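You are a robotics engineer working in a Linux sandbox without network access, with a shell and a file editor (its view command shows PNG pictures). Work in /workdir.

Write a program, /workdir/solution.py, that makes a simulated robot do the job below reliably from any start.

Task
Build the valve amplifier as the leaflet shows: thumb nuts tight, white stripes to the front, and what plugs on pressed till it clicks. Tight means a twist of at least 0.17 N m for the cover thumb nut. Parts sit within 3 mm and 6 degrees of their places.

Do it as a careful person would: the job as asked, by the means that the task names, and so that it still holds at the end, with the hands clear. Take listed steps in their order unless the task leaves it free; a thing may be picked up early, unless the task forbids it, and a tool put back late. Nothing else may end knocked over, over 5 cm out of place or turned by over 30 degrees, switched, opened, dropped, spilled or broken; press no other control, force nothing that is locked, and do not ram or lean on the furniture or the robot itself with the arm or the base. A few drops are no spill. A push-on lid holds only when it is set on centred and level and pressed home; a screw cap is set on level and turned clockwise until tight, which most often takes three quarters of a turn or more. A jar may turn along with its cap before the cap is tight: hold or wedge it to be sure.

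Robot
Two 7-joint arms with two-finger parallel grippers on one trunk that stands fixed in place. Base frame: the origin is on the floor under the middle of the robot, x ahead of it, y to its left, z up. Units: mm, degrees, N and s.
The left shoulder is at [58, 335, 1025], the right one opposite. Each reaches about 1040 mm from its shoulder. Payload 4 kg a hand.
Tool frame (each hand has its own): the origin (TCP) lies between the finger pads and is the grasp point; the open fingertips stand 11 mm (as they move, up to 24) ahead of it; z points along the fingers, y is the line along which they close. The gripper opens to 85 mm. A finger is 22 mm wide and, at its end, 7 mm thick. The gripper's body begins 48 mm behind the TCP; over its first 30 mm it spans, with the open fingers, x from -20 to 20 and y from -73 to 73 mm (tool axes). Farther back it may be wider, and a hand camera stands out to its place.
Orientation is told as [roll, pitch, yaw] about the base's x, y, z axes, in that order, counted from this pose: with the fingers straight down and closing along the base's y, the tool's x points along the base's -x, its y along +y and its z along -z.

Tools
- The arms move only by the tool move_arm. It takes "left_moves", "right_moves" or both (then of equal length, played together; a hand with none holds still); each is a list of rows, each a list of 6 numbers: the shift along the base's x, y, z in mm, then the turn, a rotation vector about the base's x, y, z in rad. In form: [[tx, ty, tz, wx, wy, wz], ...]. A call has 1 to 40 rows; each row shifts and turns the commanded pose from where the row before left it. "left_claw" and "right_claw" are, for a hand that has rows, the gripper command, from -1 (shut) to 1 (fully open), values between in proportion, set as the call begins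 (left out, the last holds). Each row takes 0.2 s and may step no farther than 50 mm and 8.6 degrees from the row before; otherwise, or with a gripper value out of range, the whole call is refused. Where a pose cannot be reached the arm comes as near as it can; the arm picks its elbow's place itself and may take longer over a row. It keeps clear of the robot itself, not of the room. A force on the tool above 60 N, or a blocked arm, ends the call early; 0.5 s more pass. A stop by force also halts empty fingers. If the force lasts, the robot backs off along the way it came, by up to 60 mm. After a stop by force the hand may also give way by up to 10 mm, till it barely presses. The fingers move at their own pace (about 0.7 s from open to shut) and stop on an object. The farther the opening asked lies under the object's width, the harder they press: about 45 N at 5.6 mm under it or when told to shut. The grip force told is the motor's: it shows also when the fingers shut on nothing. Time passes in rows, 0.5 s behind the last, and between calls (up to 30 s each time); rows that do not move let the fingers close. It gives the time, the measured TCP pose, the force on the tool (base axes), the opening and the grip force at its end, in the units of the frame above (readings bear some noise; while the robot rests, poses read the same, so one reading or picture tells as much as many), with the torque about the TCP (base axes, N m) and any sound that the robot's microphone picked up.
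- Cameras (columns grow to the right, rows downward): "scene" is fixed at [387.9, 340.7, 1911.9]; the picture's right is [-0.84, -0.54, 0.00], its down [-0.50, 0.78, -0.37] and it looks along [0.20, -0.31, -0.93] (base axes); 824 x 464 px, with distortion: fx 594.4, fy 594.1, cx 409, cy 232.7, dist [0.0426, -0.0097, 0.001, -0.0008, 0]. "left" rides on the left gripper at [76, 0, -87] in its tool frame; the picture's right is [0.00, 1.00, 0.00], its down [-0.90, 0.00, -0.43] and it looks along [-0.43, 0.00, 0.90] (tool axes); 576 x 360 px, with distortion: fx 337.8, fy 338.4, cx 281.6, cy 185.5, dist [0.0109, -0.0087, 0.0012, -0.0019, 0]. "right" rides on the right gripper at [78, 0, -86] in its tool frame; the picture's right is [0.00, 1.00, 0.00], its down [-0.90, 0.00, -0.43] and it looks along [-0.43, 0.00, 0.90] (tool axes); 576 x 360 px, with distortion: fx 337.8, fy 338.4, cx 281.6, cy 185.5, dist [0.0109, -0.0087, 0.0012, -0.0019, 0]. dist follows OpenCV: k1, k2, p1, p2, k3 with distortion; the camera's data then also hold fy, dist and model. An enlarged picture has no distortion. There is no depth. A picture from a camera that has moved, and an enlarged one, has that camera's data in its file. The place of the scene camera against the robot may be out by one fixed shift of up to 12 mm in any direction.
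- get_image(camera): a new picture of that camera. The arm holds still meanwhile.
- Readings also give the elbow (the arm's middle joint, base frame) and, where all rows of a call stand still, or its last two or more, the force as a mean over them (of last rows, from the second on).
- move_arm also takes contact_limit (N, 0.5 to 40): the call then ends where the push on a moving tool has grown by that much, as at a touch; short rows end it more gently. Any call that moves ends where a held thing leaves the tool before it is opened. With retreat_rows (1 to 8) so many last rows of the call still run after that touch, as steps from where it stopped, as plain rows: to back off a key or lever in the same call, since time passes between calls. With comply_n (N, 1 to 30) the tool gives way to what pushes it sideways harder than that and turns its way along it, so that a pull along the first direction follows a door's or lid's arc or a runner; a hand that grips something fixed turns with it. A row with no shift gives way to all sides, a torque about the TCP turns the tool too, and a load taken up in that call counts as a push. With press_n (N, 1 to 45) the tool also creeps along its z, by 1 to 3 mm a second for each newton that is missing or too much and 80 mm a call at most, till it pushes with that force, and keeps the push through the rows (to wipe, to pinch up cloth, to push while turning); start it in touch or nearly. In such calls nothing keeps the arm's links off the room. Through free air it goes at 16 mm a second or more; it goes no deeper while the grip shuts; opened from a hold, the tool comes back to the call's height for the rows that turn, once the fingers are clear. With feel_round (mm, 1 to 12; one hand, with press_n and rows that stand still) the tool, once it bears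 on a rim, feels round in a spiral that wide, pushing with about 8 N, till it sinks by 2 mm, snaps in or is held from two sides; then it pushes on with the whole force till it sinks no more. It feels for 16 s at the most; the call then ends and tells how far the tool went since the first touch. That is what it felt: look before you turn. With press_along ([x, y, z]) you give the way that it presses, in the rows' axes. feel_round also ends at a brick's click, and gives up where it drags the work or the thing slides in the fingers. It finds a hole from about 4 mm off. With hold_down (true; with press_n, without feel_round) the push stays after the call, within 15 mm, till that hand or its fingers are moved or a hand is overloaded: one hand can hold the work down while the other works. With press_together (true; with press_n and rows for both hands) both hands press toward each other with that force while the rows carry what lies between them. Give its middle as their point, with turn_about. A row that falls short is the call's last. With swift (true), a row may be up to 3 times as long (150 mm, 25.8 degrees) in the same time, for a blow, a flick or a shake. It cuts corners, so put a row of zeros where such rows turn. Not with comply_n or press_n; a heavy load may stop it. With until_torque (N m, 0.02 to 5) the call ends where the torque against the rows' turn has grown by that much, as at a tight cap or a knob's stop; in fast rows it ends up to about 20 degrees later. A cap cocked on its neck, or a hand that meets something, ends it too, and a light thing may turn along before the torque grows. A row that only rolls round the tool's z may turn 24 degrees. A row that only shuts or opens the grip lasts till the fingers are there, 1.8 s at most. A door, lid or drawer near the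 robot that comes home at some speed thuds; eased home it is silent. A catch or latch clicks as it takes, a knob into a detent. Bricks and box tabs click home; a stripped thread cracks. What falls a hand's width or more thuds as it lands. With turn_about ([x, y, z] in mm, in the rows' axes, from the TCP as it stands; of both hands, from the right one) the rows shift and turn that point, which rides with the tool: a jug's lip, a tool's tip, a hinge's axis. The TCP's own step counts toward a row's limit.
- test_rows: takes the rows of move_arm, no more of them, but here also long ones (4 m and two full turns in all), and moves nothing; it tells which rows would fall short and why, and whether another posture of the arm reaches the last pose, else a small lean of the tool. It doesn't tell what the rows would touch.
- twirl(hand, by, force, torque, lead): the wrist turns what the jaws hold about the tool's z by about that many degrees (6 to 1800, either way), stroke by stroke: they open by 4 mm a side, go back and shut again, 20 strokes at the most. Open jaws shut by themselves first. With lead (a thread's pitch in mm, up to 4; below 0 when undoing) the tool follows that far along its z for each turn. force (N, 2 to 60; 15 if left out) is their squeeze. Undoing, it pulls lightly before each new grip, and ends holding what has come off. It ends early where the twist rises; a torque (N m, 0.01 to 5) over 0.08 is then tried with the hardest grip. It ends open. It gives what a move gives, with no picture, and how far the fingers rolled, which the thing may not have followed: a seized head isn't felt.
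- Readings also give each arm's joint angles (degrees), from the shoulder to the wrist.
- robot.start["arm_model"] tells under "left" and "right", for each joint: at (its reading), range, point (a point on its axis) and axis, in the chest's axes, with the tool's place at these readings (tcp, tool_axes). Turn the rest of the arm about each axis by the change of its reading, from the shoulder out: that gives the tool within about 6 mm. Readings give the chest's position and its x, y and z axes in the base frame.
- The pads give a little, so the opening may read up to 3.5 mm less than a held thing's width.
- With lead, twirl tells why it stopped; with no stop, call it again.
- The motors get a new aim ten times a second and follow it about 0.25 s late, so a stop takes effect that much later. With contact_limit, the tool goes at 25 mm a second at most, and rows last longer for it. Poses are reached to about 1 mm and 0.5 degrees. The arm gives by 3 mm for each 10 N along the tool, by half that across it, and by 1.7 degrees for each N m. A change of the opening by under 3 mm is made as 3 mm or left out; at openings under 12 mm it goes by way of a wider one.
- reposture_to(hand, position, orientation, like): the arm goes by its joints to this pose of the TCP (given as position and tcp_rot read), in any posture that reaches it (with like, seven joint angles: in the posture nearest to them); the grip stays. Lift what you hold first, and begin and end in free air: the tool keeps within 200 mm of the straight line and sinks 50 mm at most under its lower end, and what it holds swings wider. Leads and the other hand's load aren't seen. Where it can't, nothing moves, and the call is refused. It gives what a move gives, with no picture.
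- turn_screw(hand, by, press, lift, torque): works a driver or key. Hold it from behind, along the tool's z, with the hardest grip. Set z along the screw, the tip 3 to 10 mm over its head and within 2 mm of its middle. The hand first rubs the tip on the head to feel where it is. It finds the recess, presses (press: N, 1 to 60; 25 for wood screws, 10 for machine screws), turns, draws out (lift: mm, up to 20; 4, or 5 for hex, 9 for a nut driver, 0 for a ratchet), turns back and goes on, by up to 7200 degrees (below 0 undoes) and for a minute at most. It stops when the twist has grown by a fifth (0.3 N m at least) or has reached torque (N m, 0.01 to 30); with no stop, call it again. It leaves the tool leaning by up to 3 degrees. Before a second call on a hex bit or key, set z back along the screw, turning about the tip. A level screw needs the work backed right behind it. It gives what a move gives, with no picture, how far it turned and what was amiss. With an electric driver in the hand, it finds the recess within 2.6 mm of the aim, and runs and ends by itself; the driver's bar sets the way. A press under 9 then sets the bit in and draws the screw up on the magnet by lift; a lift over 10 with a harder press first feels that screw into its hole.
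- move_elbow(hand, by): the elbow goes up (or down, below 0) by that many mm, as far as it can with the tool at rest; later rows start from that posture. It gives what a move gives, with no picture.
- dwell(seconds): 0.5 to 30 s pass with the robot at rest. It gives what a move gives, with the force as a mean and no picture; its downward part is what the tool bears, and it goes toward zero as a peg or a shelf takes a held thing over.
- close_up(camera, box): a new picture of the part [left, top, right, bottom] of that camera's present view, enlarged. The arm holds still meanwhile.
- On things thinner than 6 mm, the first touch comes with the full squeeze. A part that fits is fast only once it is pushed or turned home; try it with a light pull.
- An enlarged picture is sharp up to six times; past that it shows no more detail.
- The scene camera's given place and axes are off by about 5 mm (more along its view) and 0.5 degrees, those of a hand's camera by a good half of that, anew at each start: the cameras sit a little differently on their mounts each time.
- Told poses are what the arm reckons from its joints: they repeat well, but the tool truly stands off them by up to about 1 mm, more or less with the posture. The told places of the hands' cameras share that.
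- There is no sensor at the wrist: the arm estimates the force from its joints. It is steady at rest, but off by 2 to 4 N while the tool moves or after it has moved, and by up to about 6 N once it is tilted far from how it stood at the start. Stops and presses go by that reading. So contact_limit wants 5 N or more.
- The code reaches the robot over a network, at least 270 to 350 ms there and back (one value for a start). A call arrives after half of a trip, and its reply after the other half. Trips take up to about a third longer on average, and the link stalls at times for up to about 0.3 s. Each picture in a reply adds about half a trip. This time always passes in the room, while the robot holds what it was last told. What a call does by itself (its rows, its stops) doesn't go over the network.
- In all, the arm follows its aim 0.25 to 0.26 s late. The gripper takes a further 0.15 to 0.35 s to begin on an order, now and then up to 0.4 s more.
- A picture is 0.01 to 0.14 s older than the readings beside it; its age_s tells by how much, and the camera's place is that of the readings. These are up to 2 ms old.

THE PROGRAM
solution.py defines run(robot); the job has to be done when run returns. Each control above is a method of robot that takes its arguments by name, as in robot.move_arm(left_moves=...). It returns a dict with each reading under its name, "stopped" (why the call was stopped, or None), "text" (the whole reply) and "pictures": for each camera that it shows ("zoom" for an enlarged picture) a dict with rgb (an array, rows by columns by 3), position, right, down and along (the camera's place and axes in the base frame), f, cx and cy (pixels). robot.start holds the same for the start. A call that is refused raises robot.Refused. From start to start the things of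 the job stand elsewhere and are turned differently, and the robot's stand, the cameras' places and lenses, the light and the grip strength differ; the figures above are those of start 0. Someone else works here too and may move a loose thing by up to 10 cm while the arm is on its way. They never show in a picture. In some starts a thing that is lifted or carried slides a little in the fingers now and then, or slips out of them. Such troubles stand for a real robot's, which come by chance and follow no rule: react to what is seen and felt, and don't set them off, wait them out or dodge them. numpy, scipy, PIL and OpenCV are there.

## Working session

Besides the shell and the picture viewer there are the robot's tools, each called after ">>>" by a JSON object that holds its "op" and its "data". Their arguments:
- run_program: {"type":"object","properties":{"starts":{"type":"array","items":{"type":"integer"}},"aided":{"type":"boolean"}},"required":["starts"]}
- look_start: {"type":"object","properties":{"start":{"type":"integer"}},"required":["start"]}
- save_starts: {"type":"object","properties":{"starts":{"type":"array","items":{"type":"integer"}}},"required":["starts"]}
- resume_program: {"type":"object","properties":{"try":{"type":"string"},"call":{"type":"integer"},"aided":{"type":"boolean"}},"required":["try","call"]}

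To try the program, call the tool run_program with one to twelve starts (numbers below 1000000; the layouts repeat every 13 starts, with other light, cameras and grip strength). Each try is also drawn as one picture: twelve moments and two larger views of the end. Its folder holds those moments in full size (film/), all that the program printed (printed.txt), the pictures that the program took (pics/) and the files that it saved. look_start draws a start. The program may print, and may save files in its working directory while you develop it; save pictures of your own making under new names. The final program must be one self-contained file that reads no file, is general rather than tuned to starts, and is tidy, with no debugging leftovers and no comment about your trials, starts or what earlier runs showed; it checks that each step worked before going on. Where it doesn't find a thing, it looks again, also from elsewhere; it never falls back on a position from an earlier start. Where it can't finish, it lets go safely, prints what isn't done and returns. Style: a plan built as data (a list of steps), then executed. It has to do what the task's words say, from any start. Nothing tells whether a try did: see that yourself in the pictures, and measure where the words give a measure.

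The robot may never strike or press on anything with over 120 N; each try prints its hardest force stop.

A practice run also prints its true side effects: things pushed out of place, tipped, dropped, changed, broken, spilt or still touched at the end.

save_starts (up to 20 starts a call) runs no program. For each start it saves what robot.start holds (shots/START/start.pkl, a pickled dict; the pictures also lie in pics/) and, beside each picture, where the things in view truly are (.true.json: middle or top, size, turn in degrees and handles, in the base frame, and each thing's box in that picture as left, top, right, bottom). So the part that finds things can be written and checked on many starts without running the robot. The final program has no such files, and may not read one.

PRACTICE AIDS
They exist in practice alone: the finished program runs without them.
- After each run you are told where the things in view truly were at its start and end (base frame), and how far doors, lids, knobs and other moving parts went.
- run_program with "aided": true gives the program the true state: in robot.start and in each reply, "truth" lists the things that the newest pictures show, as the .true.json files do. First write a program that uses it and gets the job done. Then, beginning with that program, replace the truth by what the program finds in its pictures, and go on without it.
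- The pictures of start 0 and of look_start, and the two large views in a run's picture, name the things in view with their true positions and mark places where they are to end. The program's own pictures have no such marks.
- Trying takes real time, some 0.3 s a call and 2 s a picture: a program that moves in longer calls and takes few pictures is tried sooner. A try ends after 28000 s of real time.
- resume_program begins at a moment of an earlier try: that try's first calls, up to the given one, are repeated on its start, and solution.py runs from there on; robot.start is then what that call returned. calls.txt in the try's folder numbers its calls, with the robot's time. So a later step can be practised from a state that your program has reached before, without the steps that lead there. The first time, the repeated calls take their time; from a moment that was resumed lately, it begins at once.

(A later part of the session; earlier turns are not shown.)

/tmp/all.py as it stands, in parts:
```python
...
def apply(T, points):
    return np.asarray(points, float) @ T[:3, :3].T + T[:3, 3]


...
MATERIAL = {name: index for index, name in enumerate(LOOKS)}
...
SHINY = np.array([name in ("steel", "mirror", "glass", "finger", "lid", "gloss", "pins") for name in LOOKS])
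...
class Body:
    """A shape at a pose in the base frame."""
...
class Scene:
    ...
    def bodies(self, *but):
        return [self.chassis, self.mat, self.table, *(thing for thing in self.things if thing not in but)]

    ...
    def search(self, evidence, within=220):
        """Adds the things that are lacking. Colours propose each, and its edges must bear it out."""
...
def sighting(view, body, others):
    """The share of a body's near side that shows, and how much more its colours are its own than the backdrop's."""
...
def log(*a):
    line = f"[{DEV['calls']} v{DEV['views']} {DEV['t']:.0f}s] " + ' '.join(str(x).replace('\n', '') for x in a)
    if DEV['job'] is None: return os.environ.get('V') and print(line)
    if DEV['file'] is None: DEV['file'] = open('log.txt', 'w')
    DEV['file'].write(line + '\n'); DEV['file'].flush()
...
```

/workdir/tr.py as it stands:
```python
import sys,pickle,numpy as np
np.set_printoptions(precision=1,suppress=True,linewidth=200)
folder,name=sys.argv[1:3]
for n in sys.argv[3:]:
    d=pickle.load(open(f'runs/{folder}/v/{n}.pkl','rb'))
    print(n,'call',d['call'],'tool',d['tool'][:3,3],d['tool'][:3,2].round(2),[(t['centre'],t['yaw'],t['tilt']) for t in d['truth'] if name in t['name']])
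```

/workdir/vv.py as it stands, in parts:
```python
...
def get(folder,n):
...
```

```bash
cd /workdir && awk -F'[][ ]' '$2>=170 && $2<=300' runs/031_start172/log.txt | grep -vE "review False|chassis 0|  mv |stroke " | cut -c1-170 | head -90
```

```text
[172 v38 376s] PRINT done: tighten thumb nut 1
[172 v38 376s] == done; next: put on thumb nut 2 cpu 56 real 928
[172 v38 376s] plan thumb nut [ 675.1 -161.6  767.3] 180 right 44.1 margin 9.0 w 25 tilts 60 30 to [ 586.  -319.   772.5] 90 False
[175 v39 391s] review True thumb nut 180 [ 675.1 -161.6  767.3] [0.1 1.1 0.1] 0.68 60 2.8 2.5
[178 v40 395s] at grasp 0.74 86 3.5 [-0.3 -0.2  0.1  0.1  0.   0. ] hand off [-0.5 -0.1 -0.1]
[182 v41 402s] held 1 0.57 67 1.17 [[-0.5 -0.  -0.9] [ 0.  -0.1  0. ]] 0.51 65 1.34 [[ 0.9  0.1 -0.8] [ 0.  -8.1  0.2]]
[182 v41 402s] line up [ 0.3 -0.4 15.6] 0.3 0.49
[184 v41 406s]   call move_arm {'contact_limit': 7} stopped in row 4 (right hand): the force on the tool changed by as much as was asked; the commanded pose now l [] [-3.
[184 v41 406s] lowered 0.5
[186 v41 408s] plan thumb nut [ 586.  -326.   772.5] 90 right 12.9 margin 9.0 w 25 tilts 60 30 to [761.8 -88.2 860.5] 0 True
[188 v42 413s] review True thumb nut 90 [ 586.  -326.   772.5] [ 0.9 -8.5  0.2] 0.26 22 0.3 1.6
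[188 v42 413s] searched []
[190 v43 415s] searched [('thumb nut', array([ 586., -326.,  773.]), 90)]
[190 v43 415s] plan thumb nut [ 586.4 -325.5  772.7] 90 right 13.7 margin 9.0 w 25 tilts 30 60 to [761.8 -88.2 860.5] 0 True
[192 v44 423s] review True thumb nut 90 [ 586.4 -325.5  772.7] [ 0.1 -6.8  0. ] 0.41 31 0.2 0.4
[192 v44 423s] searched []
[194 v45 426s] searched [('thumb nut', array([ 586., -325.,  773.]), 90)]
[194 v45 426s] plan thumb nut [ 586.3 -325.3  772.7] 90 right 18.5 margin 9.0 w 25 tilts 30 60 to [761.8 -88.2 860.5] 0 True
[196 v46 430s] review True thumb nut 90 [ 586.3 -325.3  772.7] [ 0.6 -7.7  0. ] 0.44 34 0.2 0.4
[196 v46 430s] searched []
[198 v47 432s] searched [('thumb nut', array([ 586., -325.,  773.]), 90)]
[198 v47 432s] plan thumb nut [ 586.  -325.1  772.7] 90 right 19.7 margin 9.0 w 25 tilts 60 30 to [761.8 -88.2 860.5] 0 True
[200 v48 440s] review True thumb nut 89 [ 586.  -325.1  772.7] [ 2.1  3.  -0. ] 0.19 16 0.9 1.5
[200 v48 440s] searched []
[202 v49 443s] searched [('thumb nut', array([ 586., -325.,  773.]), 90)]
[202 v49 443s] plan thumb nut [ 586.2 -325.3  772.7] 90 right 22.9 margin 9.0 w 25 tilts 30 60 to [761.8 -88.2 860.5] 0 True
[204 v50 448s] review True thumb nut 89 [ 586.2 -325.3  772.7] [-2.7 -4.  -0. ] 0.31 21 2.5 4.8
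[204 v50 448s] searched []
[206 v51 451s] searched [('thumb nut', array([ 588., -330.,  767.]), 180)]
[206 v51 451s] plan thumb nut [ 588.2 -330.2  767.3] 180 right 41.7 margin 9.0 w 25 tilts 60 30 to [ 612.  -487.   761.5] 90 False
[208 v52 462s] review True thumb nut 180 [ 588.2 -330.2  767.3] [-3.6  3.5 -0. ] 0.23 20 1.7 2.2
[208 v52 462s] searched [('thumb nut', array([ 587., -326.,  773.]), 90)]
[208 v52 462s] plan thumb nut [ 586.9 -326.4  772.6] 90 right 24.8 margin 9.0 w 25 tilts 30 60 to [761.8 -88.2 860.5] 0 True
[210 v53 468s] review True thumb nut 90 [ 586.9 -326.4  772.6] [-0.2 -5.6  0. ] 0.43 33 0.4 0.2
[210 v53 468s] searched []
[212 v54 471s] searched [('thumb nut', array([ 586., -325.,  773.]), 90)]
[212 v54 471s] 
[212 v54 471s] PRINT   the thumb nut could not be made out
[213 v54 474s] plan thumb nut [ 586.1 -325.3  772.7] 90 right 25.7 margin 9.0 w 25 tilts 60 30 to [761.8 -88.2 860.5] 0 True
[215 v55 483s] review True thumb nut 89 [ 586.1 -325.3  772.7] [-0.3  3.5 -0. ] 0.21 17 0.8 1.5
[215 v55 483s] searched []
[217 v56 486s] searched [('thumb nut', array([ 586., -325.,  773.]), 90)]
[217 v56 486s] plan thumb nut [ 586.2 -325.2  772.7] 90 right 22.9 margin 9.0 w 25 tilts 0 0 to [ 706.  -205.   772.5] 90 False
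[219 v57 494s] review True thumb nut 89 [ 586.2 -325.2  772.7] [ 0.1 -1.4  0. ] 0.58 61 3.0 2.5
[222 v58 497s] at grasp 0.58 79 2.5 [ 0.2 -0.1  0.1 -0.2 -0.  -0.3] hand off [-0.3 -0.6  0.3]
[226 v59 503s] held 1 0.58 79 1.67 [[ 0.8 -0.1  0.5] [ 0.  -0.2 -0.2]] 0.53 70 1.09 [[-0.7  0.1 -0.9] [-0.  11.7  0.2]]
[226 v59 503s] line up [ 0.2 -0.7 16.1] 0.3 0.73
[228 v59 506s] lowered -0.7
[230 v59 511s] plan thumb nut [ 706.  -212.   772.5] 90 right 13.7 margin 9.0 w 25 tilts 52 38 to [761.8 -88.2 860.5] 0 True
[232 v60 514s] review True thumb nut 89 [ 706.  -212.   772.5] [-2.1 -8.9  0.2] 0.36 31 -1.4 1.4
[232 v60 514s] searched []
[234 v61 517s] searched [('thumb nut', array([ 706., -210.,  773.]), 90)]
[234 v61 517s] plan thumb nut [ 706.1 -209.6  772.7] 90 right 15.1 margin 9.0 w 25 tilts 30 60 to [761.8 -88.2 860.5] 0 True
[236 v62 525s] review True thumb nut 90 [ 706.1 -209.6  772.7] [ 0.7 -8.  -0. ] 0.45 34 0.6 0.9
[236 v62 525s] searched []
[238 v63 528s] searched [('thumb nut', array([ 706., -210.,  773.]), 90)]
[238 v63 528s] plan thumb nut [ 706.4 -209.8  772.7] 90 right 18.6 margin 9.0 w 25 tilts 30 60 to [761.8 -88.2 860.5] 0 True
[240 v64 532s] review True thumb nut 89 [ 706.4 -209.8  772.7] [ 0.4 -9.   0. ] 0.35 27 0.4 1.0
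[240 v64 532s] searched [('thumb nut', array([ 707., -211.,  767.]), 0)]
[240 v64 532s] plan thumb nut [ 707.2 -210.6  767.2] 0 right 5.5 margin 9.0 w 25 tilts 20 20 to [761.8 -88.2 860.5] 0 True
[242 v65 536s] review True thumb nut 0 [ 707.2 -210.6  767.2] [1.5 1.1 0.1] 0.35 26 2.5 2.0
[242 v65 536s] searched []
[244 v66 539s] searched [('thumb nut', array([ 706., -210.,  773.]), 90)]
[244 v66 539s] plan thumb nut [ 706.1 -209.8  772.7] 90 right 20.7 margin 9.0 w 25 tilts 52 38 to [761.8 -88.2 860.5] 0 True
[246 v67 547s] review True thumb nut 90 [ 706.1 -209.8  772.7] [-2.4 -7.3 -0. ] 0.27 23 0.0 2.1
[246 v67 547s] searched []
[248 v68 549s] searched [('thumb nut', array([ 706., -210.,  773.]), 90)]
[248 v68 549s] plan thumb nut [ 705.7 -209.5  772.7] 90 right 25.5 margin 9.0 w 25 tilts 52 38 to [761.8 -88.2 860.5] 0 True
[250 v69 554s] review True thumb nut 90 [ 705.7 -209.5  772.7] [ 6.5 -8.1  0. ] 0.18 15 -0.3 2.2
[250 v69 554s] searched []
[252 v70 556s] searched [('thumb nut', array([ 706., -210.,  773.]), 90)]
[252 v70 556s] plan thumb nut [ 706.  -209.6  772.7] 90 right 27.1 margin 9.0 w 25 tilts 30 60 to [761.8 -88.2 860.5] 0 True
[254 v71 565s] review True thumb nut 90 [ 706.  -209.6  772.7] [ 0.8 -8.5 -0. ] 0.31 23 0.5 1.0
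[254 v71 565s] searched []
[256 v72 569s] searched [('thumb nut', array([ 706., -210.,  773.]), 90)]
[256 v72 569s] 
[256 v72 569s] PRINT   the thumb nut could not be made out
[257 v72 572s] plan thumb nut [ 705.9 -209.8  772.7] 90 right 24.8 margin 9.0 w 25 tilts 0 0 to [ 711.  -208.   772.5] 90 False
[259 v73 581s] review True thumb nut 89 [ 705.9 -209.8  772.7] [ 0.4 -1.  -0. ] 0.54 58 3.0 2.5
[262 v74 585s] at grasp 0.55 74 2.3 [ 0.4 -0.1 -0.  -0.1  0.   0.3] hand off [ 1.1 -0.3 -0.1]
[266 v75 591s] held 1 0.47 63 0.8 [[-0.6 -0.1 -0.5] [-0.  -0.3 -0.3]] 0.55 73 0.79 [[-0.1  0.  -1.9] [-0.   2.2  0.1]]
[266 v75 591s] line up [ 0.6 -0.5 16. ] 0.5 0.76
[268 v75 595s]   call move_arm {'contact_limit': 7} stopped in row 4 (right hand): the force on the tool changed by as much as was asked; the commanded pose now l [] [-1.
[268 v75 595s] lowered 0.1
[270 v75 598s] plan thumb nut [ 704.  -208.   772.5] 90 right 14.1 margin 9.0 w 25 tilts 30 60 to [761.8 -88.2 860.5] 0 True
[272 v76 605s] review True thumb nut 90 [ 704.  -208.   772.5] [-7.8 -0.7  0.2] 0.35 27 0.9 2.1
[272 v76 605s] searched []
[274 v77 610s] searched []
[276 v78 612s] searched []
[278 v79 616s] searched [('thumb nut', array([ 705., -208.,  773.]), 90)]
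```

```bash
cd /workdir && OMP_NUM_THREADS=1 python3 vv.py runs/031_start172 42 44 50 57 60 62; python3 tr.py 031_start172 "thumb nut" 42 44 60 | cut -c1-250
```

```text
42 call 188 tool [ 585.8 -344.7  817.6] [ 0.   0.9 -0.5] [([586.0, -326.0, 773.0], -180.0, 90), ([762.0, 148.0, 867.0], -62.0, 0)]
44 call 192 tool [ 587.4 -338.6  817.5] [-0.   0.5 -0.9] [([586.0, -326.0, 773.0], -180.0, 90), ([762.0, 148.0, 867.0], -62.0, 0)]
60 call 232 tool [ 706.2 -228.5  816.9] [-0.   0.8 -0.6] [([706.0, -210.0, 773.0], 180.0, 90), ([762.0, 148.0, 867.0], -62.0, 0)]
```

View /workdir/view/vv.png

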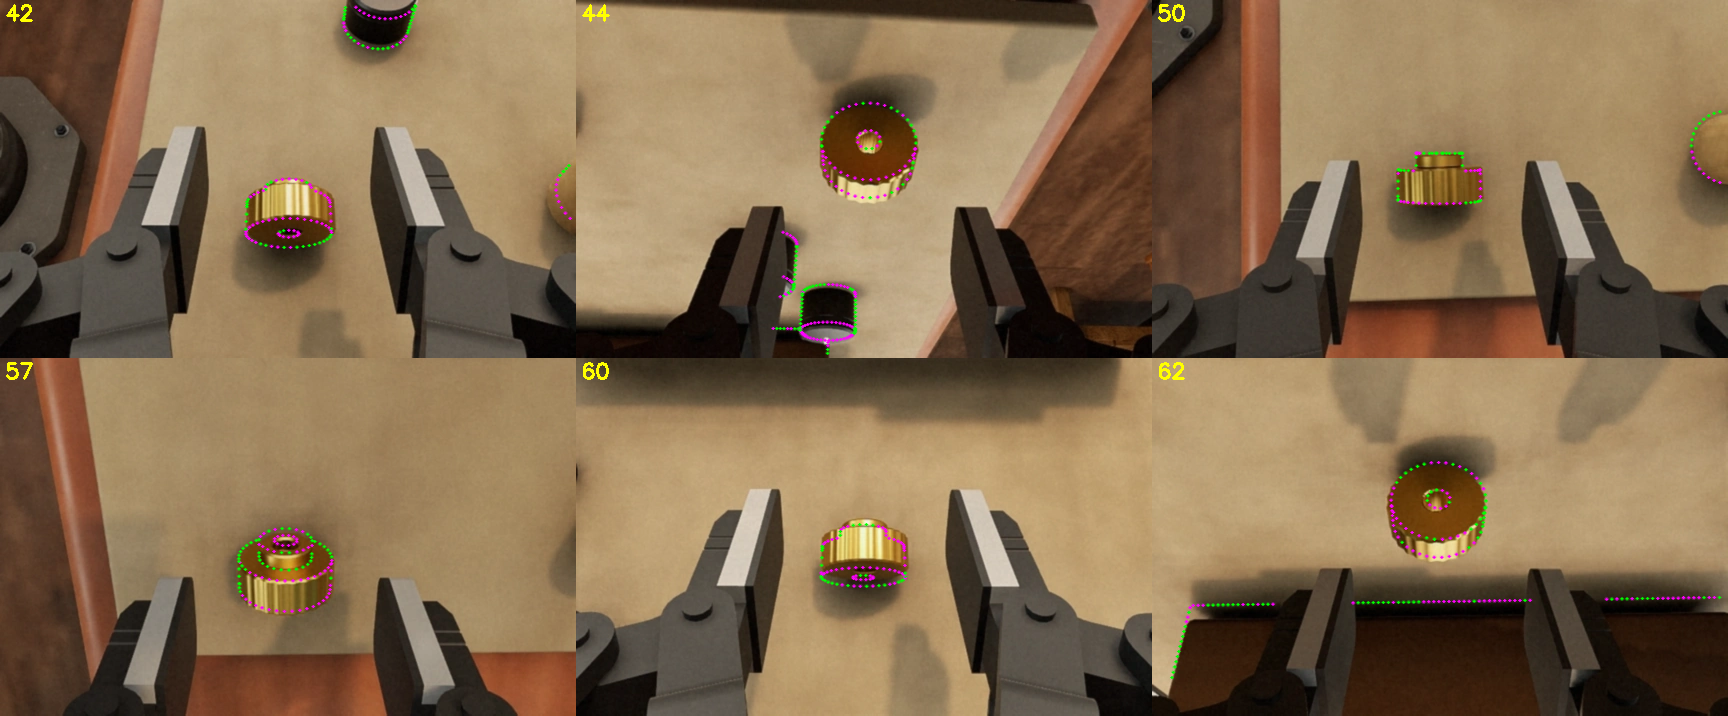

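```bash
cd /workdir && sed -n 1,50p src/20_shape.py; sed -n 1,62p src/53_find.py
```

```text
# ---------------------------------------------------------------------------
# Shapes: turned profiles, boxes and painted marks
# ---------------------------------------------------------------------------

# How each material may look, the commonest look first (then in shade or in glare): its colour in an
# evenly exposed picture, and how much its brightness and its two hues vary.
LOOKS = {
    "mat": [(168, 143, 103, .13, .025, .03), (110, 92, 66, .22, .03, .035), (56, 46, 33, .3, .04, .05)],
    "table": [(165, 94, 60, .16, .05, .04), (190, 133, 99, .13, .07, .04), (100, 56, 38, .3, .07, .05)],
    "plate": [(218, 207, 156, .1, .025, .045), (170, 153, 102, .2, .03, .04)],
    "wall": [(159, 147, 97, .23, .03, .045)],
    "cheek": [(115, 80, 54, .25, .05, .045)],
    "china": [(238, 238, 225, .1, .03, .035)],
    "china side": [(186, 178, 149, .16, .035, .065)],
    "hole": [(24, 23, 17, .47, .14, .14)],
    "groove": [(85, 80, 72, .35, .035, .035), (168, 168, 157, .22, .03, .03)],
    "mark": [(205, 110, 100, .2, .15, .05)],
    "iron": [(76, 69, 59, .27, .05, .09), (154, 63, 15, .2, .1, .12)],
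    "steel": [(172, 167, 146, .25, .045, .09)],
    "green top": [(76, 106, 91, .13, .065, .03), (130, 155, 140, .22, .05, .03)],
    "green": [(46, 64, 52, .22, .1, .04)],
    "brass": [(174, 139, 57, .17, .04, .07), (230, 220, 170, .12, .04, .12)],
    "brass side": [(100, 67, 23, .22, .06, .12)],
    "orange": [(211, 131, 62, .18, .09, .1), (108, 41, 9, .25, .1, .1), (48, 12, 3, .25, .12, .08)],
    "black": [(44, 36, 26, .32, .06, .1), (56, 53, 50, .38, .04, .04)],
    "stripe": [(215, 212, 200, .2, .05, .06)],
    "blue": [(62, 102, 172, .23, .11, .1), (121, 134, 166, .27, .08, .1), (45, 68, 84, .2, .12, .1)],
    "lid": [(224, 227, 221, .13, .04, .05), (112, 106, 97, .25, .04, .04)],
    "red": [(142, 44, 29, .25, .16, .08)],
    "brown": [(78, 45, 24, .3, .07, .07)],
    "glass": [(100, 94, 82, .38, .04, .05), (95, 62, 42, .3, .15, .06), (45, 37, 24, .2, .05, .07)],
    "mirror": [(120, 122, 121, .42, .035, .035), (62, 50, 40, .32, .09, .08), (195, 190, 170, .1, .03, .04)],
    "wood top": [(228, 209, 157, .11, .03, .045)],
    "wood": [(139, 109, 68, .26, .04, .045)],
    "bore": [(85, 62, 32, .33, .05, .06)],
    "gloss": [(47, 44, 41, .15, .035, .03), (125, 105, 85, .4, .08, .1)],
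    "pins": [(91, 83, 73, .45, .06, .06)],
    "finger": [(45, 44, 44, .5, .06, .06)],
    "rubber": [(30, 29, 29, .3, .06, .06)],
    "pad": [(140, 135, 135, .3, .06, .06)],
}
MATERIAL = {name: index for index, name in enumerate(LOOKS)}
PALETTE = np.float32([looks[0][:3] for looks in LOOKS.values()])
SHINY = np.array([name in ("steel", "mirror", "glass", "finger", "lid", "gloss", "pins") for name in LOOKS])
DOUBT = np.float32([0.4 if name == "glass" else 3.5 - 2 * shiny for name, shiny in zip(LOOKS, SHINY)])  # from one pixel


class Shape:


# ---------------------------------------------------------------------------
# Finding things by their colours
# ---------------------------------------------------------------------------

STEEP_ENOUGH = 0.4  # the sine of the flattest line of sight that tells where a thing lies


def tones(rgb):
    """Brightness and two hues, on a scale on which they vary evenly."""
    r, g, b = np.log(np.maximum(rgb, 0) + 25).T
    return (r + g + b) / 3, r - g, g - b


def likelihoods(rgb, names=MATERIAL):
    """For each material, the log-likelihood that each of these pixels shows it."""
    seen, odds = tones(rgb), np.full((len(names), len(rgb)), -2.5, np.float32)
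    for row, name in zip(odds, names):
        for rank, look in enumerate(np.float32(LOOKS[name])):
            misfit = sum(((value - usual) / spread) ** 2 for value, usual, spread in zip(seen, tones(look[:3]), look[3:]))
            np.maximum(row, -np.log(look[3:]).sum() - 3.5 * np.log1p(misfit / 4) - min(rank, 1), out=row)
    return odds


def colour_balance(views):
    """The factors that give the mat its usual colour in the pictures of one camera."""
    rgb = np.vstack([view.rgb[::5, ::5].reshape(-1, 3) for view in views])
    usual = PALETTE[MATERIAL["mat"]]

    def mat_pixels(balance):
        odds = likelihoods(rgb * balance, ("mat", "table", "plate"))
        return (odds[0] > np.maximum(odds[1:].max(0), 5)) & (rgb @ balance > 330), odds.max(0).sum()

    trials = np.float32([np.exp(light + np.array([red, 0, blue])) for light in (-0.3, -0.15, 0, 0.15, 0.3)
                         for red in (-0.1, -0.05, 0, 0.05, 0.1) for blue in (-0.16, -0.08, 0, 0.08, 0.16)])
    balance = max(trials, key=lambda trial: mat_pixels(trial)[1])
    for _ in range(3):
        mat = mat_pixels(balance)[0]
        balance = usual / np.median(rgb[mat], axis=0) if mat.mean() > 0.02 else balance
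    return balance


class Evidence:
    """What the pixels of a view look like, against what is so far believed to be in each."""

    def __init__(self, view):
        self.view, self.eye = view, view.eye.astype(np.float32)
        self.size = (view.size + 1) // 2
        self.odds = likelihoods(view.rgb[::2, ::2].reshape(-1, 3))
        self.rays = view.rays(2 * np.indices(self.size[::-1])[::-1].reshape(2, -1).T)
        self.masked = np.isfinite(trace(view.hands, view.eye, self.rays)[0]).reshape(self.size[::-1])
        self.begin()

    def begin(self, scene=None):
        """Believes in bare ground and in what the scene holds. The hands, foreign things and flat rays tell nothing."""
        odds = self.odds[[MATERIAL["mat"], MATERIAL["table"]]]
        self.believed, self.depth = odds.max(0), np.full(len(self.rays), 5000, np.float32)
        blind = ndimage.binary_dilation(self.masked, iterations=3).ravel() | (self.rays[:, 2] > -STEEP_ENOUGH)
        if scene:
            drop = (scene.table.pose[2, 3] - self.eye[2]) / np.minimum(self.rays[:, 2:], -1e-3)
            spots = cells(self.eye + drop * self.rays)
```

```bash
cd /workdir && cat > t94.py <<'E'
from vv import *
import re,glob
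rows=[]
for f in sorted(glob.glob('runs/02[157]*/log.txt')+glob.glob('runs/031*/log.txt')):
    for l in open(f):
        m=re.search(r'v(\d+) \d+s\] review True thumb nut (\d+) \[([^]]*)\]',l)
        if m: rows.append((f[:-8],int(m[1]),int(m[2]),np.array(m[3].split(),float)))
base=SHINY.copy()
for folder,n,ln,p in rows:
    if ln<20 and n%3: continue
    v,S,held,d=get(folder,n)
    t=min((t for t in S.things if t.kind.name=='thumb nut'),key=lambda t:np.linalg.norm(t.middle-p))
    c=[x for x in d['truth'] or [] if 'nut' in x['name'] and np.linalg.norm(np.array(x['centre'])-p)<15]
    out=[]
    for var in range(2):
        SHINY[:]=base
        if var: SHINY[[MATERIAL['brass'],MATERIAL['brass side']]]=True
        fit=S.fit(t,[v],7.5); mid=apply(fit.pose,t.shape.middle)
        out.append(f"{fit.support:.2f} {fit.count:3d} {np.linalg.norm((mid-c[0]['centre'])[:2]) if c else -1:4.1f} lk {sighting(v,Body(t.shape,fit.pose),S.bodies(t))[1]:4.1f}")
    print(folder[5:],n,ln,c and c[0]['tilt'],' | '.join(out),flush=True)
E
OMP_NUM_THREADS=1 timeout 550 python3 t94.py | cut -c1-120 | head -80
```

```text
021_start143 21 0 0 0.56  37  1.7 lk  4.7 | 0.54  36  1.6 lk  4.7
021_start145 21 0 0 0.85  47  1.0 lk  4.9 | 0.85  46  1.0 lk  4.9
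021_start145 27 0 0 0.65  44  1.3 lk  4.6 | 0.67  45  1.3 lk  4.6
021_start146 24 0 0 0.60  39  1.9 lk  3.6 | 0.71  47  1.9 lk  3.6
021_start147 27 0 0 0.90  46  0.7 lk  5.0 | 0.89  45  0.7 lk  5.0
021_start147 33 0 0 0.81  53  0.1 lk  4.8 | 0.65  42  0.1 lk  4.9
021_start148 21 0 0 0.90  46  0.9 lk  5.0 | 0.85  43  0.8 lk  5.0
021_start148 27 0 0 0.73  47  0.4 lk  4.8 | 0.74  48  0.4 lk  4.9
027_start150 33 0 0 0.55  43  0.7 lk  4.3 | 0.73  56  0.5 lk  4.4
027_start164 33 0 0 0.68  52  0.6 lk  4.7 | 0.78  61  0.9 lk  4.7
027_start165 33 0 0 0.74  49  0.4 lk  4.6 | 0.80  53  0.3 lk  4.6
027_start166 33 0 0 0.72  47  0.9 lk  4.7 | 0.71  46  0.9 lk  4.7
027_start167 27 0 0 0.85  47  1.1 lk  4.9 | 0.85  46  1.1 lk  4.9
027_start168 27 0 0 0.84  43  0.8 lk  4.9 | 0.80  41  0.8 lk  4.9
031_start169 33 0 0 0.61  43  1.2 lk  3.3 | 0.62  44  1.2 lk  3.3
031_start170 33 0 0 0.68  47  0.7 lk  4.8 | 0.70  49  1.0 lk  4.8
031_start171 27 0 0 0.90  46  0.7 lk  4.9 | 0.90  46  0.7 lk  4.9
031_start172 39 180 180 0.70  62  0.5 lk  2.7 | 0.70  61  0.5 lk  2.7
031_start172 42 90 90 0.27  23  8.3 lk  0.5 | 0.64  53  0.8 lk  1.6
031_start172 44 90 90 0.43  33  6.3 lk  0.2 | 0.65  49  2.4 lk -0.0
031_start172 46 90 90 0.37  29  6.9 lk  0.1 | 0.66  50  2.1 lk  0.0
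031_start172 48 89 90 0.23  18  4.7 lk  0.9 | 0.70  59  0.8 lk  1.9
031_start172 50 89 90 0.29  24  4.4 lk  2.7 | 0.68  41  0.4 lk  4.8
031_start172 52 180 90 0.23  20  1.4 lk  1.6 | 0.32  28  9.0 lk  0.8
031_start172 53 90 90 0.45  34  6.4 lk  0.2 | 0.67  51  2.3 lk -0.1
031_start172 55 89 90 0.23  19  4.3 lk  0.7 | 0.70  58  0.8 lk  1.6
031_start172 57 89 90 0.60  64  0.6 lk  2.8 | 0.57  60  0.8 lk  2.9
031_start172 60 89 90 0.39  33 11.0 lk -1.4 | 0.73  63  0.7 lk  2.2
031_start172 62 90 90 0.48  36  7.8 lk  0.5 | 0.63  48  1.8 lk  0.7
031_start172 64 89 90 0.36  27  8.8 lk  0.4 | 0.63  47  1.8 lk  0.6
031_start172 67 90 90 0.30  26  7.1 lk -0.2 | 0.74  64  0.7 lk  2.4
031_start172 69 90 90 0.17  14  9.9 lk -0.2 | 0.74  63  0.6 lk  2.2
031_start172 71 90 90 0.32  24  8.2 lk  0.5 | 0.68  52  1.9 lk  0.7
031_start172 73 89 90 0.57  61  0.8 lk  2.9 | 0.63  67  1.0 lk  2.8
031_start172 76 90 90 0.35  27  8.7 lk  0.9 | 0.53  40  0.5 lk  2.1
031_start172 80 90 90 0.32  28  9.3 lk  0.1 | 0.58  50  0.5 lk  2.9
031_start173 27 0 0 0.84  43  0.5 lk  4.9 | 0.82  42  0.5 lk  4.9
031_start174 33 0 0 0.56  43  0.4 lk  4.6 | 0.58  45  0.4 lk  4.6
031_start177 33 0 0 0.60  46  0.7 lk  4.5 | 0.65  50  0.6 lk  4.5
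```

```bash
cd /workdir; cat cfg.txt; wc -l src/*.py; cat build.sh final.sh; ls runs | tail -20
```

```text
dict(tries=12,limit=7500)
    99 src/10_geom.py
   242 src/20_shape.py
   157 src/30_parts.py
   192 src/40_view.py
   104 src/50_arm.py
    71 src/52_room.py
   416 src/53_find.py
   192 src/54_look.py
   251 src/55_hand.py
   347 src/57_plan.py
   214 src/60_work.py
   429 src/62_job.py
    64 src/90_dev.py
  2778 total
#!/bin/bash
cd /workdir; (cat src/*.py; echo "CFG = $(cat cfg.txt)") > solution.py; python3 -m py_compile solution.py && wc -l solution.py
#!/bin/bash
# the final program: without the dev file and the dev lines
cd /workdir; cat $(ls src/*.py | grep -v 90_dev) | grep -v '#DEV$' > solution.py; python3 -m py_compile solution.py && wc -l solution.py
024_start152
025_start152
026_start152
027_start149
027_start150
027_start164
027_start165
027_start166
027_start167
027_start168
028_start164
029_start164
030_start166
031_start169
031_start170
031_start171
031_start172
031_start173
031_start174
031_start177
```

```bash
cd /workdir; cat src/20_shape.py
```

```text
# ---------------------------------------------------------------------------
# Shapes: turned profiles, boxes and painted marks
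# ---------------------------------------------------------------------------

# How each material may look, the commonest look first (then in shade or in glare): its colour in an
# evenly exposed picture, and how much its brightness and its two hues vary.
LOOKS = {
    "mat": [(168, 143, 103, .13, .025, .03), (110, 92, 66, .22, .03, .035), (56, 46, 33, .3, .04, .05)],
    "table": [(165, 94, 60, .16, .05, .04), (190, 133, 99, .13, .07, .04), (100, 56, 38, .3, .07, .05)],
    "plate": [(218, 207, 156, .1, .025, .045), (170, 153, 102, .2, .03, .04)],
    "wall": [(159, 147, 97, .23, .03, .045)],
    "cheek": [(115, 80, 54, .25, .05, .045)],
    "china": [(238, 238, 225, .1, .03, .035)],
    "china side": [(186, 178, 149, .16, .035, .065)],
    "hole": [(24, 23, 17, .47, .14, .14)],
    "groove": [(85, 80, 72, .35, .035, .035), (168, 168, 157, .22, .03, .03)],
    "mark": [(205, 110, 100, .2, .15, .05)],
    "iron": [(76, 69, 59, .27, .05, .09), (154, 63, 15, .2, .1, .12)],
    "steel": [(172, 167, 146, .25, .045, .09)],
    "green top": [(76, 106, 91, .13, .065, .03), (130, 155, 140, .22, .05, .03)],
    "green": [(46, 64, 52, .22, .1, .04)],
    "brass": [(174, 139, 57, .17, .04, .07), (230, 220, 170, .12, .04, .12)],
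    "brass side": [(100, 67, 23, .22, .06, .12)],
    "orange": [(211, 131, 62, .18, .09, .1), (108, 41, 9, .25, .1, .1), (48, 12, 3, .25, .12, .08)],
    "black": [(44, 36, 26, .32, .06, .1), (56, 53, 50, .38, .04, .04)],
    "stripe": [(215, 212, 200, .2, .05, .06)],
    "blue": [(62, 102, 172, .23, .11, .1), (121, 134, 166, .27, .08, .1), (45, 68, 84, .2, .12, .1)],
    "lid": [(224, 227, 221, .13, .04, .05), (112, 106, 97, .25, .04, .04)],
    "red": [(142, 44, 29, .25, .16, .08)],
    "brown": [(78, 45, 24, .3, .07, .07)],
    "glass": [(100, 94, 82, .38, .04, .05), (95, 62, 42, .3, .15, .06), (45, 37, 24, .2, .05, .07)],
    "mirror": [(120, 122, 121, .42, .035, .035), (62, 50, 40, .32, .09, .08), (195, 190, 170, .1, .03, .04)],
    "wood top": [(228, 209, 157, .11, .03, .045)],
    "wood": [(139, 109, 68, .26, .04, .045)],
    "bore": [(85, 62, 32, .33, .05, .06)],
    "gloss": [(47, 44, 41, .15, .035, .03), (125, 105, 85, .4, .08, .1)],
    "pins": [(91, 83, 73, .45, .06, .06)],
    "finger": [(45, 44, 44, .5, .06, .06)],
    "rubber": [(30, 29, 29, .3, .06, .06)],
    "pad": [(140, 135, 135, .3, .06, .06)],
}
MATERIAL = {name: index for index, name in enumerate(LOOKS)}
PALETTE = np.float32([looks[0][:3] for looks in LOOKS.values()])
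SHINY = np.array([name in ("steel", "mirror", "glass", "finger", "lid", "gloss", "pins") for name in LOOKS])
DOUBT = np.float32([0.4 if name == "glass" else 3.5 - 2 * shiny for name, shiny in zip(LOOKS, SHINY)])  # from one pixel


class Shape:
    """A solid in its own frame, which can be traced by rays and gives its edges.

    lathes: ((x, y), profile); a profile is r, z, material, r, z, ... and runs upward on the outside.
    boxes: (low corner, high corner, side material, top material).
    marks: thin boxes of paint, as (low corner, high corner, material).
    """

    def __init__(self, lathes=(), boxes=(), marks=()):
        self.lathes, self.boxes, self.marks = list(lathes), list(boxes), list(marks)
        bands = [(*centre, *profile[i:i + 2], *profile[i + 3:i + 5], MATERIAL[profile[i + 2]])
                 for centre, profile in self.lathes for i in range(0, len(profile) - 2, 3)]
        self.bands = np.array(bands, float).reshape(-1, 7)
        blocks = self.boxes + [(low, high, paint, paint) for low, high, paint in self.marks]
        self.blocks = np.array([(*low, *high, MATERIAL[side], MATERIAL[top])
                                for low, high, side, top in blocks], float).reshape(-1, 8)
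        x, y, r0, z0, r1, z1, _ = self.bands.T
        r = np.maximum(r0, r1)
        self.low = np.vstack([np.c_[x - r, y - r, np.minimum(z0, z1)], self.blocks[:, :3]]).min(0)
        self.high = np.vstack([np.c_[x + r, y + r, np.maximum(z0, z1)], self.blocks[:, 3:6]]).max(0)
        self.middle = (self.low + self.high) / 2
        self.radius = np.linalg.norm(self.high - self.low) / 2
        lows, highs = self.blocks[:, :3], self.blocks[:, 3:6]
        self.bounds = np.vstack([np.c_[x, y, (z0 + z1) / 2, np.hypot(r, (z1 - z0) / 2)],  # a ball round each piece
                                 np.c_[(lows + highs) / 2, np.linalg.norm(highs - lows, axis=1) / 2]])
        self.drums = self._drums()

    def plain(self):
        """The same without its marks."""
        return Shape(self.lathes, self.boxes) if self.marks else self

    def _drums(self):
        """Upright cylinders (x, y, r, bottom, top) that enclose the turned parts."""
        drums = []
        for x, y, r0, z0, r1, z1, _ in self.bands:
            if z1 > z0:
                r = max(r0, r1)
                if drums and drums[-1][:2] == [x, y] and abs(drums[-1][2] - r) < 1.5 and drums[-1][4] >= z0:
                    drums[-1][2], drums[-1][4] = max(drums[-1][2], r), z1
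                else:
                    drums.append([x, y, r, z0, z1])
        return np.array(drums, float).reshape(-1, 5)

    def gap(self, points):
        """The distance from each point to the solid, below zero inside it."""
        p = points[:, None, :]
        x, y, r, bottom, top = self.drums.T
        outside = np.stack([np.hypot(p[..., 0] - x, p[..., 1] - y) - r,
                            np.maximum(bottom - p[..., 2], p[..., 2] - top)], -1)
        boxes = self.blocks[:len(self.boxes)]
        gaps = [np.linalg.norm(np.maximum(d, 0), axis=-1) + np.minimum(d.max(-1), 0)
                for d in (outside, np.maximum(boxes[:, :3] - p, p - boxes[:, 3:6]))]
        return np.hstack(gaps).min(1)

    @functools.lru_cache(maxsize=None)
    def skin(self, spacing):
        """Points spread over the surface, with their normals, materials and areas."""
        points, normals, materials, areas = [], [], [], []

        def spread(length, least=1):
            count = max(least, int(round(length / spacing)))
            return (np.arange(count) + 0.5) / count

        for x, y, r0, z0, r1, z1, material in self.bands:
            length = np.hypot(r1 - r0, z1 - z0)
            steps = spread(length)
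            for ring, s in enumerate(steps):
                r = r0 + s * (r1 - r0)
                a = 2 * np.pi * spread(2 * np.pi * r, 4) + 2.4 * ring
                points.append(np.c_[x + r * np.cos(a), y + r * np.sin(a), z0 + s * (z1 - z0) + 0 * a])
                normals.append(np.c_[(z1 - z0) * np.cos(a), (z1 - z0) * np.sin(a), r0 - r1 + 0 * a] / length)
                materials.append(np.full(len(a), material))
                areas.append(np.full(len(a), 2 * np.pi * r * length / len(a) / len(steps)))
        for block, axis, end in itertools.product(self.blocks[:len(self.boxes)], range(3), (0, 1)):
            size = block[3:6] - block[:3]
            grid = np.array(list(itertools.product(*(spread(size[k]) if k != axis else [end] for k in range(3)))))
            points.append(block[:3] + size * grid)
            normals.append(np.tile(np.eye(3)[axis] * (2 * end - 1), (len(grid), 1)))
            materials.append(np.full(len(grid), block[7] if (axis, end) == (2, 1) else block[6]))
            areas.append(np.full(len(grid), size.prod() / size[axis] / len(grid)))
        points, normals = np.vstack(points), np.vstack(normals)
        bare = np.ones(len(points), bool) if not (self.boxes and self.lathes) else self.gap(points + normals) > -0.5
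        return points[bare], normals[bare], np.concatenate(materials).astype(int)[bare], np.concatenate(areas)[bare]

    @functools.lru_cache(maxsize=None)
    def hull(self, spacing):
        """Points on the surface and along its edges, to test for collisions."""
        points = np.vstack([self.skin(spacing)[0], self.edges(self.middle, spacing)[0]])
        points = points[self.gap(points) > -1]
        return points[np.unique(np.round(points / (0.6 * spacing)), axis=0, return_index=True)[1]]

    def trace(self, eye, rays):
        """The distance along each ray to the surface (inf for a miss), and the material there."""
        to_middles = self.bounds[:, :3] - eye
        met = (rays @ to_middles.T) ** 2 > np.sum(to_middles ** 2, 1) - self.bounds[:, 3] ** 2
        ray, piece = np.nonzero(met[:, :len(self.bands)])
        box_ray, box = np.nonzero(met[:, len(self.bands):])
        rays = np.where(np.abs(rays) < 1e-9, 1e-9, rays)
        with np.errstate(all="ignore"):
            (x, y, r0, z0, r1, z1, band_material), (dx, dy, dz) = self.bands[piece].T, rays[ray].T
            ox, oy, flat = eye[0] - x, eye[1] - y, z1 == z0
            slope = (r1 - r0) / np.where(flat, 1, z1 - z0)
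            r_eye = r0 + slope * (eye[2] - z0)
            a, b = dx * dx + dy * dy - (slope * dz) ** 2, ox * dx + oy * dy - r_eye * slope * dz
            root = np.sqrt(b * b - a * (ox * ox + oy * oy - r_eye ** 2))
            t = np.where(flat, (z0 - eye[2]) / dz, (-b - np.sign(z1 - z0) * root) / a)
            r, z = np.hypot(ox + t * dx, oy + t * dy), eye[2] + t * dz
            t[~np.where(flat, (r - r0) * (r - r1) <= 0, (z - z0) * (z - z1) <= 0)] = np.inf
        blocks = self.blocks[box].T
        ends = (blocks[:6].reshape(2, 3, -1) - eye[:, None]) / rays[box_ray].T
        enter, leave = np.minimum(*ends), np.maximum(*ends)
        t_box = functools.reduce(np.maximum, enter)
        t_box[t_box > functools.reduce(np.minimum, leave)] = np.inf
        ray, t = np.concatenate([ray, box_ray]), np.concatenate([t, t_box])
        materials = np.concatenate([band_material, np.where(enter[2] == t_box, blocks[7], blocks[6])])
        hits = np.flatnonzero((t > 0) & (t < np.inf))
        hits = hits[np.argsort(-t[hits])]  # the nearest is written last
        depth, material = np.full(len(rays), np.inf), np.full(len(rays), -1)
        depth[ray[hits]], material[ray[hits]] = t[hits], materials[hits]
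        return depth, material

    def edges(self, eye, spacing):
        """Points on the creases and on the outline as seen from the eye, with their tangents."""
        points, tangents = [], []

        def along(length):
            count = max(1, int(round(length / spacing)))
            return (np.arange(count) + 0.5) / count

        for x, y, r in {(x, y, (r, z)) for x, y, r0, z0, r1, z1, _ in self.bands
                        for r, z in ((r0, z0), (r1, z1)) if r > 0}:
            r, z = r
            a = 2 * np.pi * along(max(2 * np.pi * r, 12 * spacing))
            points.append(np.c_[x + r * np.cos(a), y + r * np.sin(a), z + 0 * a])
            tangents.append(np.c_[-np.sin(a), np.cos(a), 0 * a])
        for x, y, r0, z0, r1, z1, _ in self.bands:
            if z1 - z0 < 1.5:
                continue
            s = along(np.hypot(r1 - r0, z1 - z0))
            r, z, slope = r0 + s * (r1 - r0), z0 + s * (z1 - z0), (r1 - r0) / (z1 - z0)
            cosine = (r0 + slope * (eye[2] - z0)) / max(np.hypot(eye[0] - x, eye[1] - y), 1e-6)
            if abs(cosine) < 1:
                for a in np.arctan2(eye[1] - y, eye[0] - x) + np.array([-1, 1]) * np.arccos(cosine):
                    points.append(np.c_[x + r * np.cos(a), y + r * np.sin(a), z])
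                    tangents.append(np.tile(unit([slope * np.cos(a), slope * np.sin(a), 1]), (len(s), 1)))
        for block in self.blocks:
            low, size = block[:3], block[3:6] - block[:3]
            for axis, corner in itertools.product(range(3), itertools.product((0, 1), repeat=2)):
                across = np.insert(np.array(corner, float), axis, 0)
                if size[axis] > 1 and not np.any((size < 1) & (across == 1)):
                    direction = np.eye(3)[axis]
                    points.append(low + size * (across + np.outer(along(size[axis]), direction)))
                    tangents.append(np.tile(direction, (len(points[-1]), 1)))
        return np.vstack(points), np.vstack(tangents)


@functools.lru_cache(maxsize=64)
def stacked(base, *parts):
    """One shape out of a base and further shapes, each given with its shift against the base."""
    lathes, boxes = list(base.lathes), list(base.boxes)
    for shape, offset in parts:
        lathes += [(np.add(centre, offset[:2]), [value + offset[2] if i % 3 == 1 else value for i, value in enumerate(profile)])
                   for centre, profile in shape.lathes]
        boxes += [(np.add(low, offset), np.add(high, offset), *paints) for low, high, *paints in shape.boxes]
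    return Shape(lathes, boxes, base.marks)


@dataclass(eq=False)
class Body:
    """A shape at a pose in the base frame."""
    shape: Shape
    pose: np.ndarray

    @property
    def middle(self):
        return apply(self.pose, self.shape.middle)

    def gap(self, points):
        return self.shape.gap(apply(inverse(self.pose), points))


def trace(bodies, eye, rays):
    """For each ray: the distance to the first body met, its material and its number (-1 for none)."""
    depth, material, owner = np.full(len(rays), np.inf), np.full(len(rays), -1), np.full(len(rays), -1)
    for number, body in enumerate(bodies):
        to_middle = body.middle - eye
        near = np.flatnonzero(to_middle @ to_middle - (rays @ to_middle) ** 2 < body.shape.radius ** 2)
        if len(near):
            t, m = body.shape.trace(apply(inverse(body.pose), eye), rays[near] @ body.pose[:3, :3])
            closer = t < depth[near]
            depth[near[closer]], material[near[closer]], owner[near[closer]] = t[closer], m[closer], number
    return depth, material, owner
```

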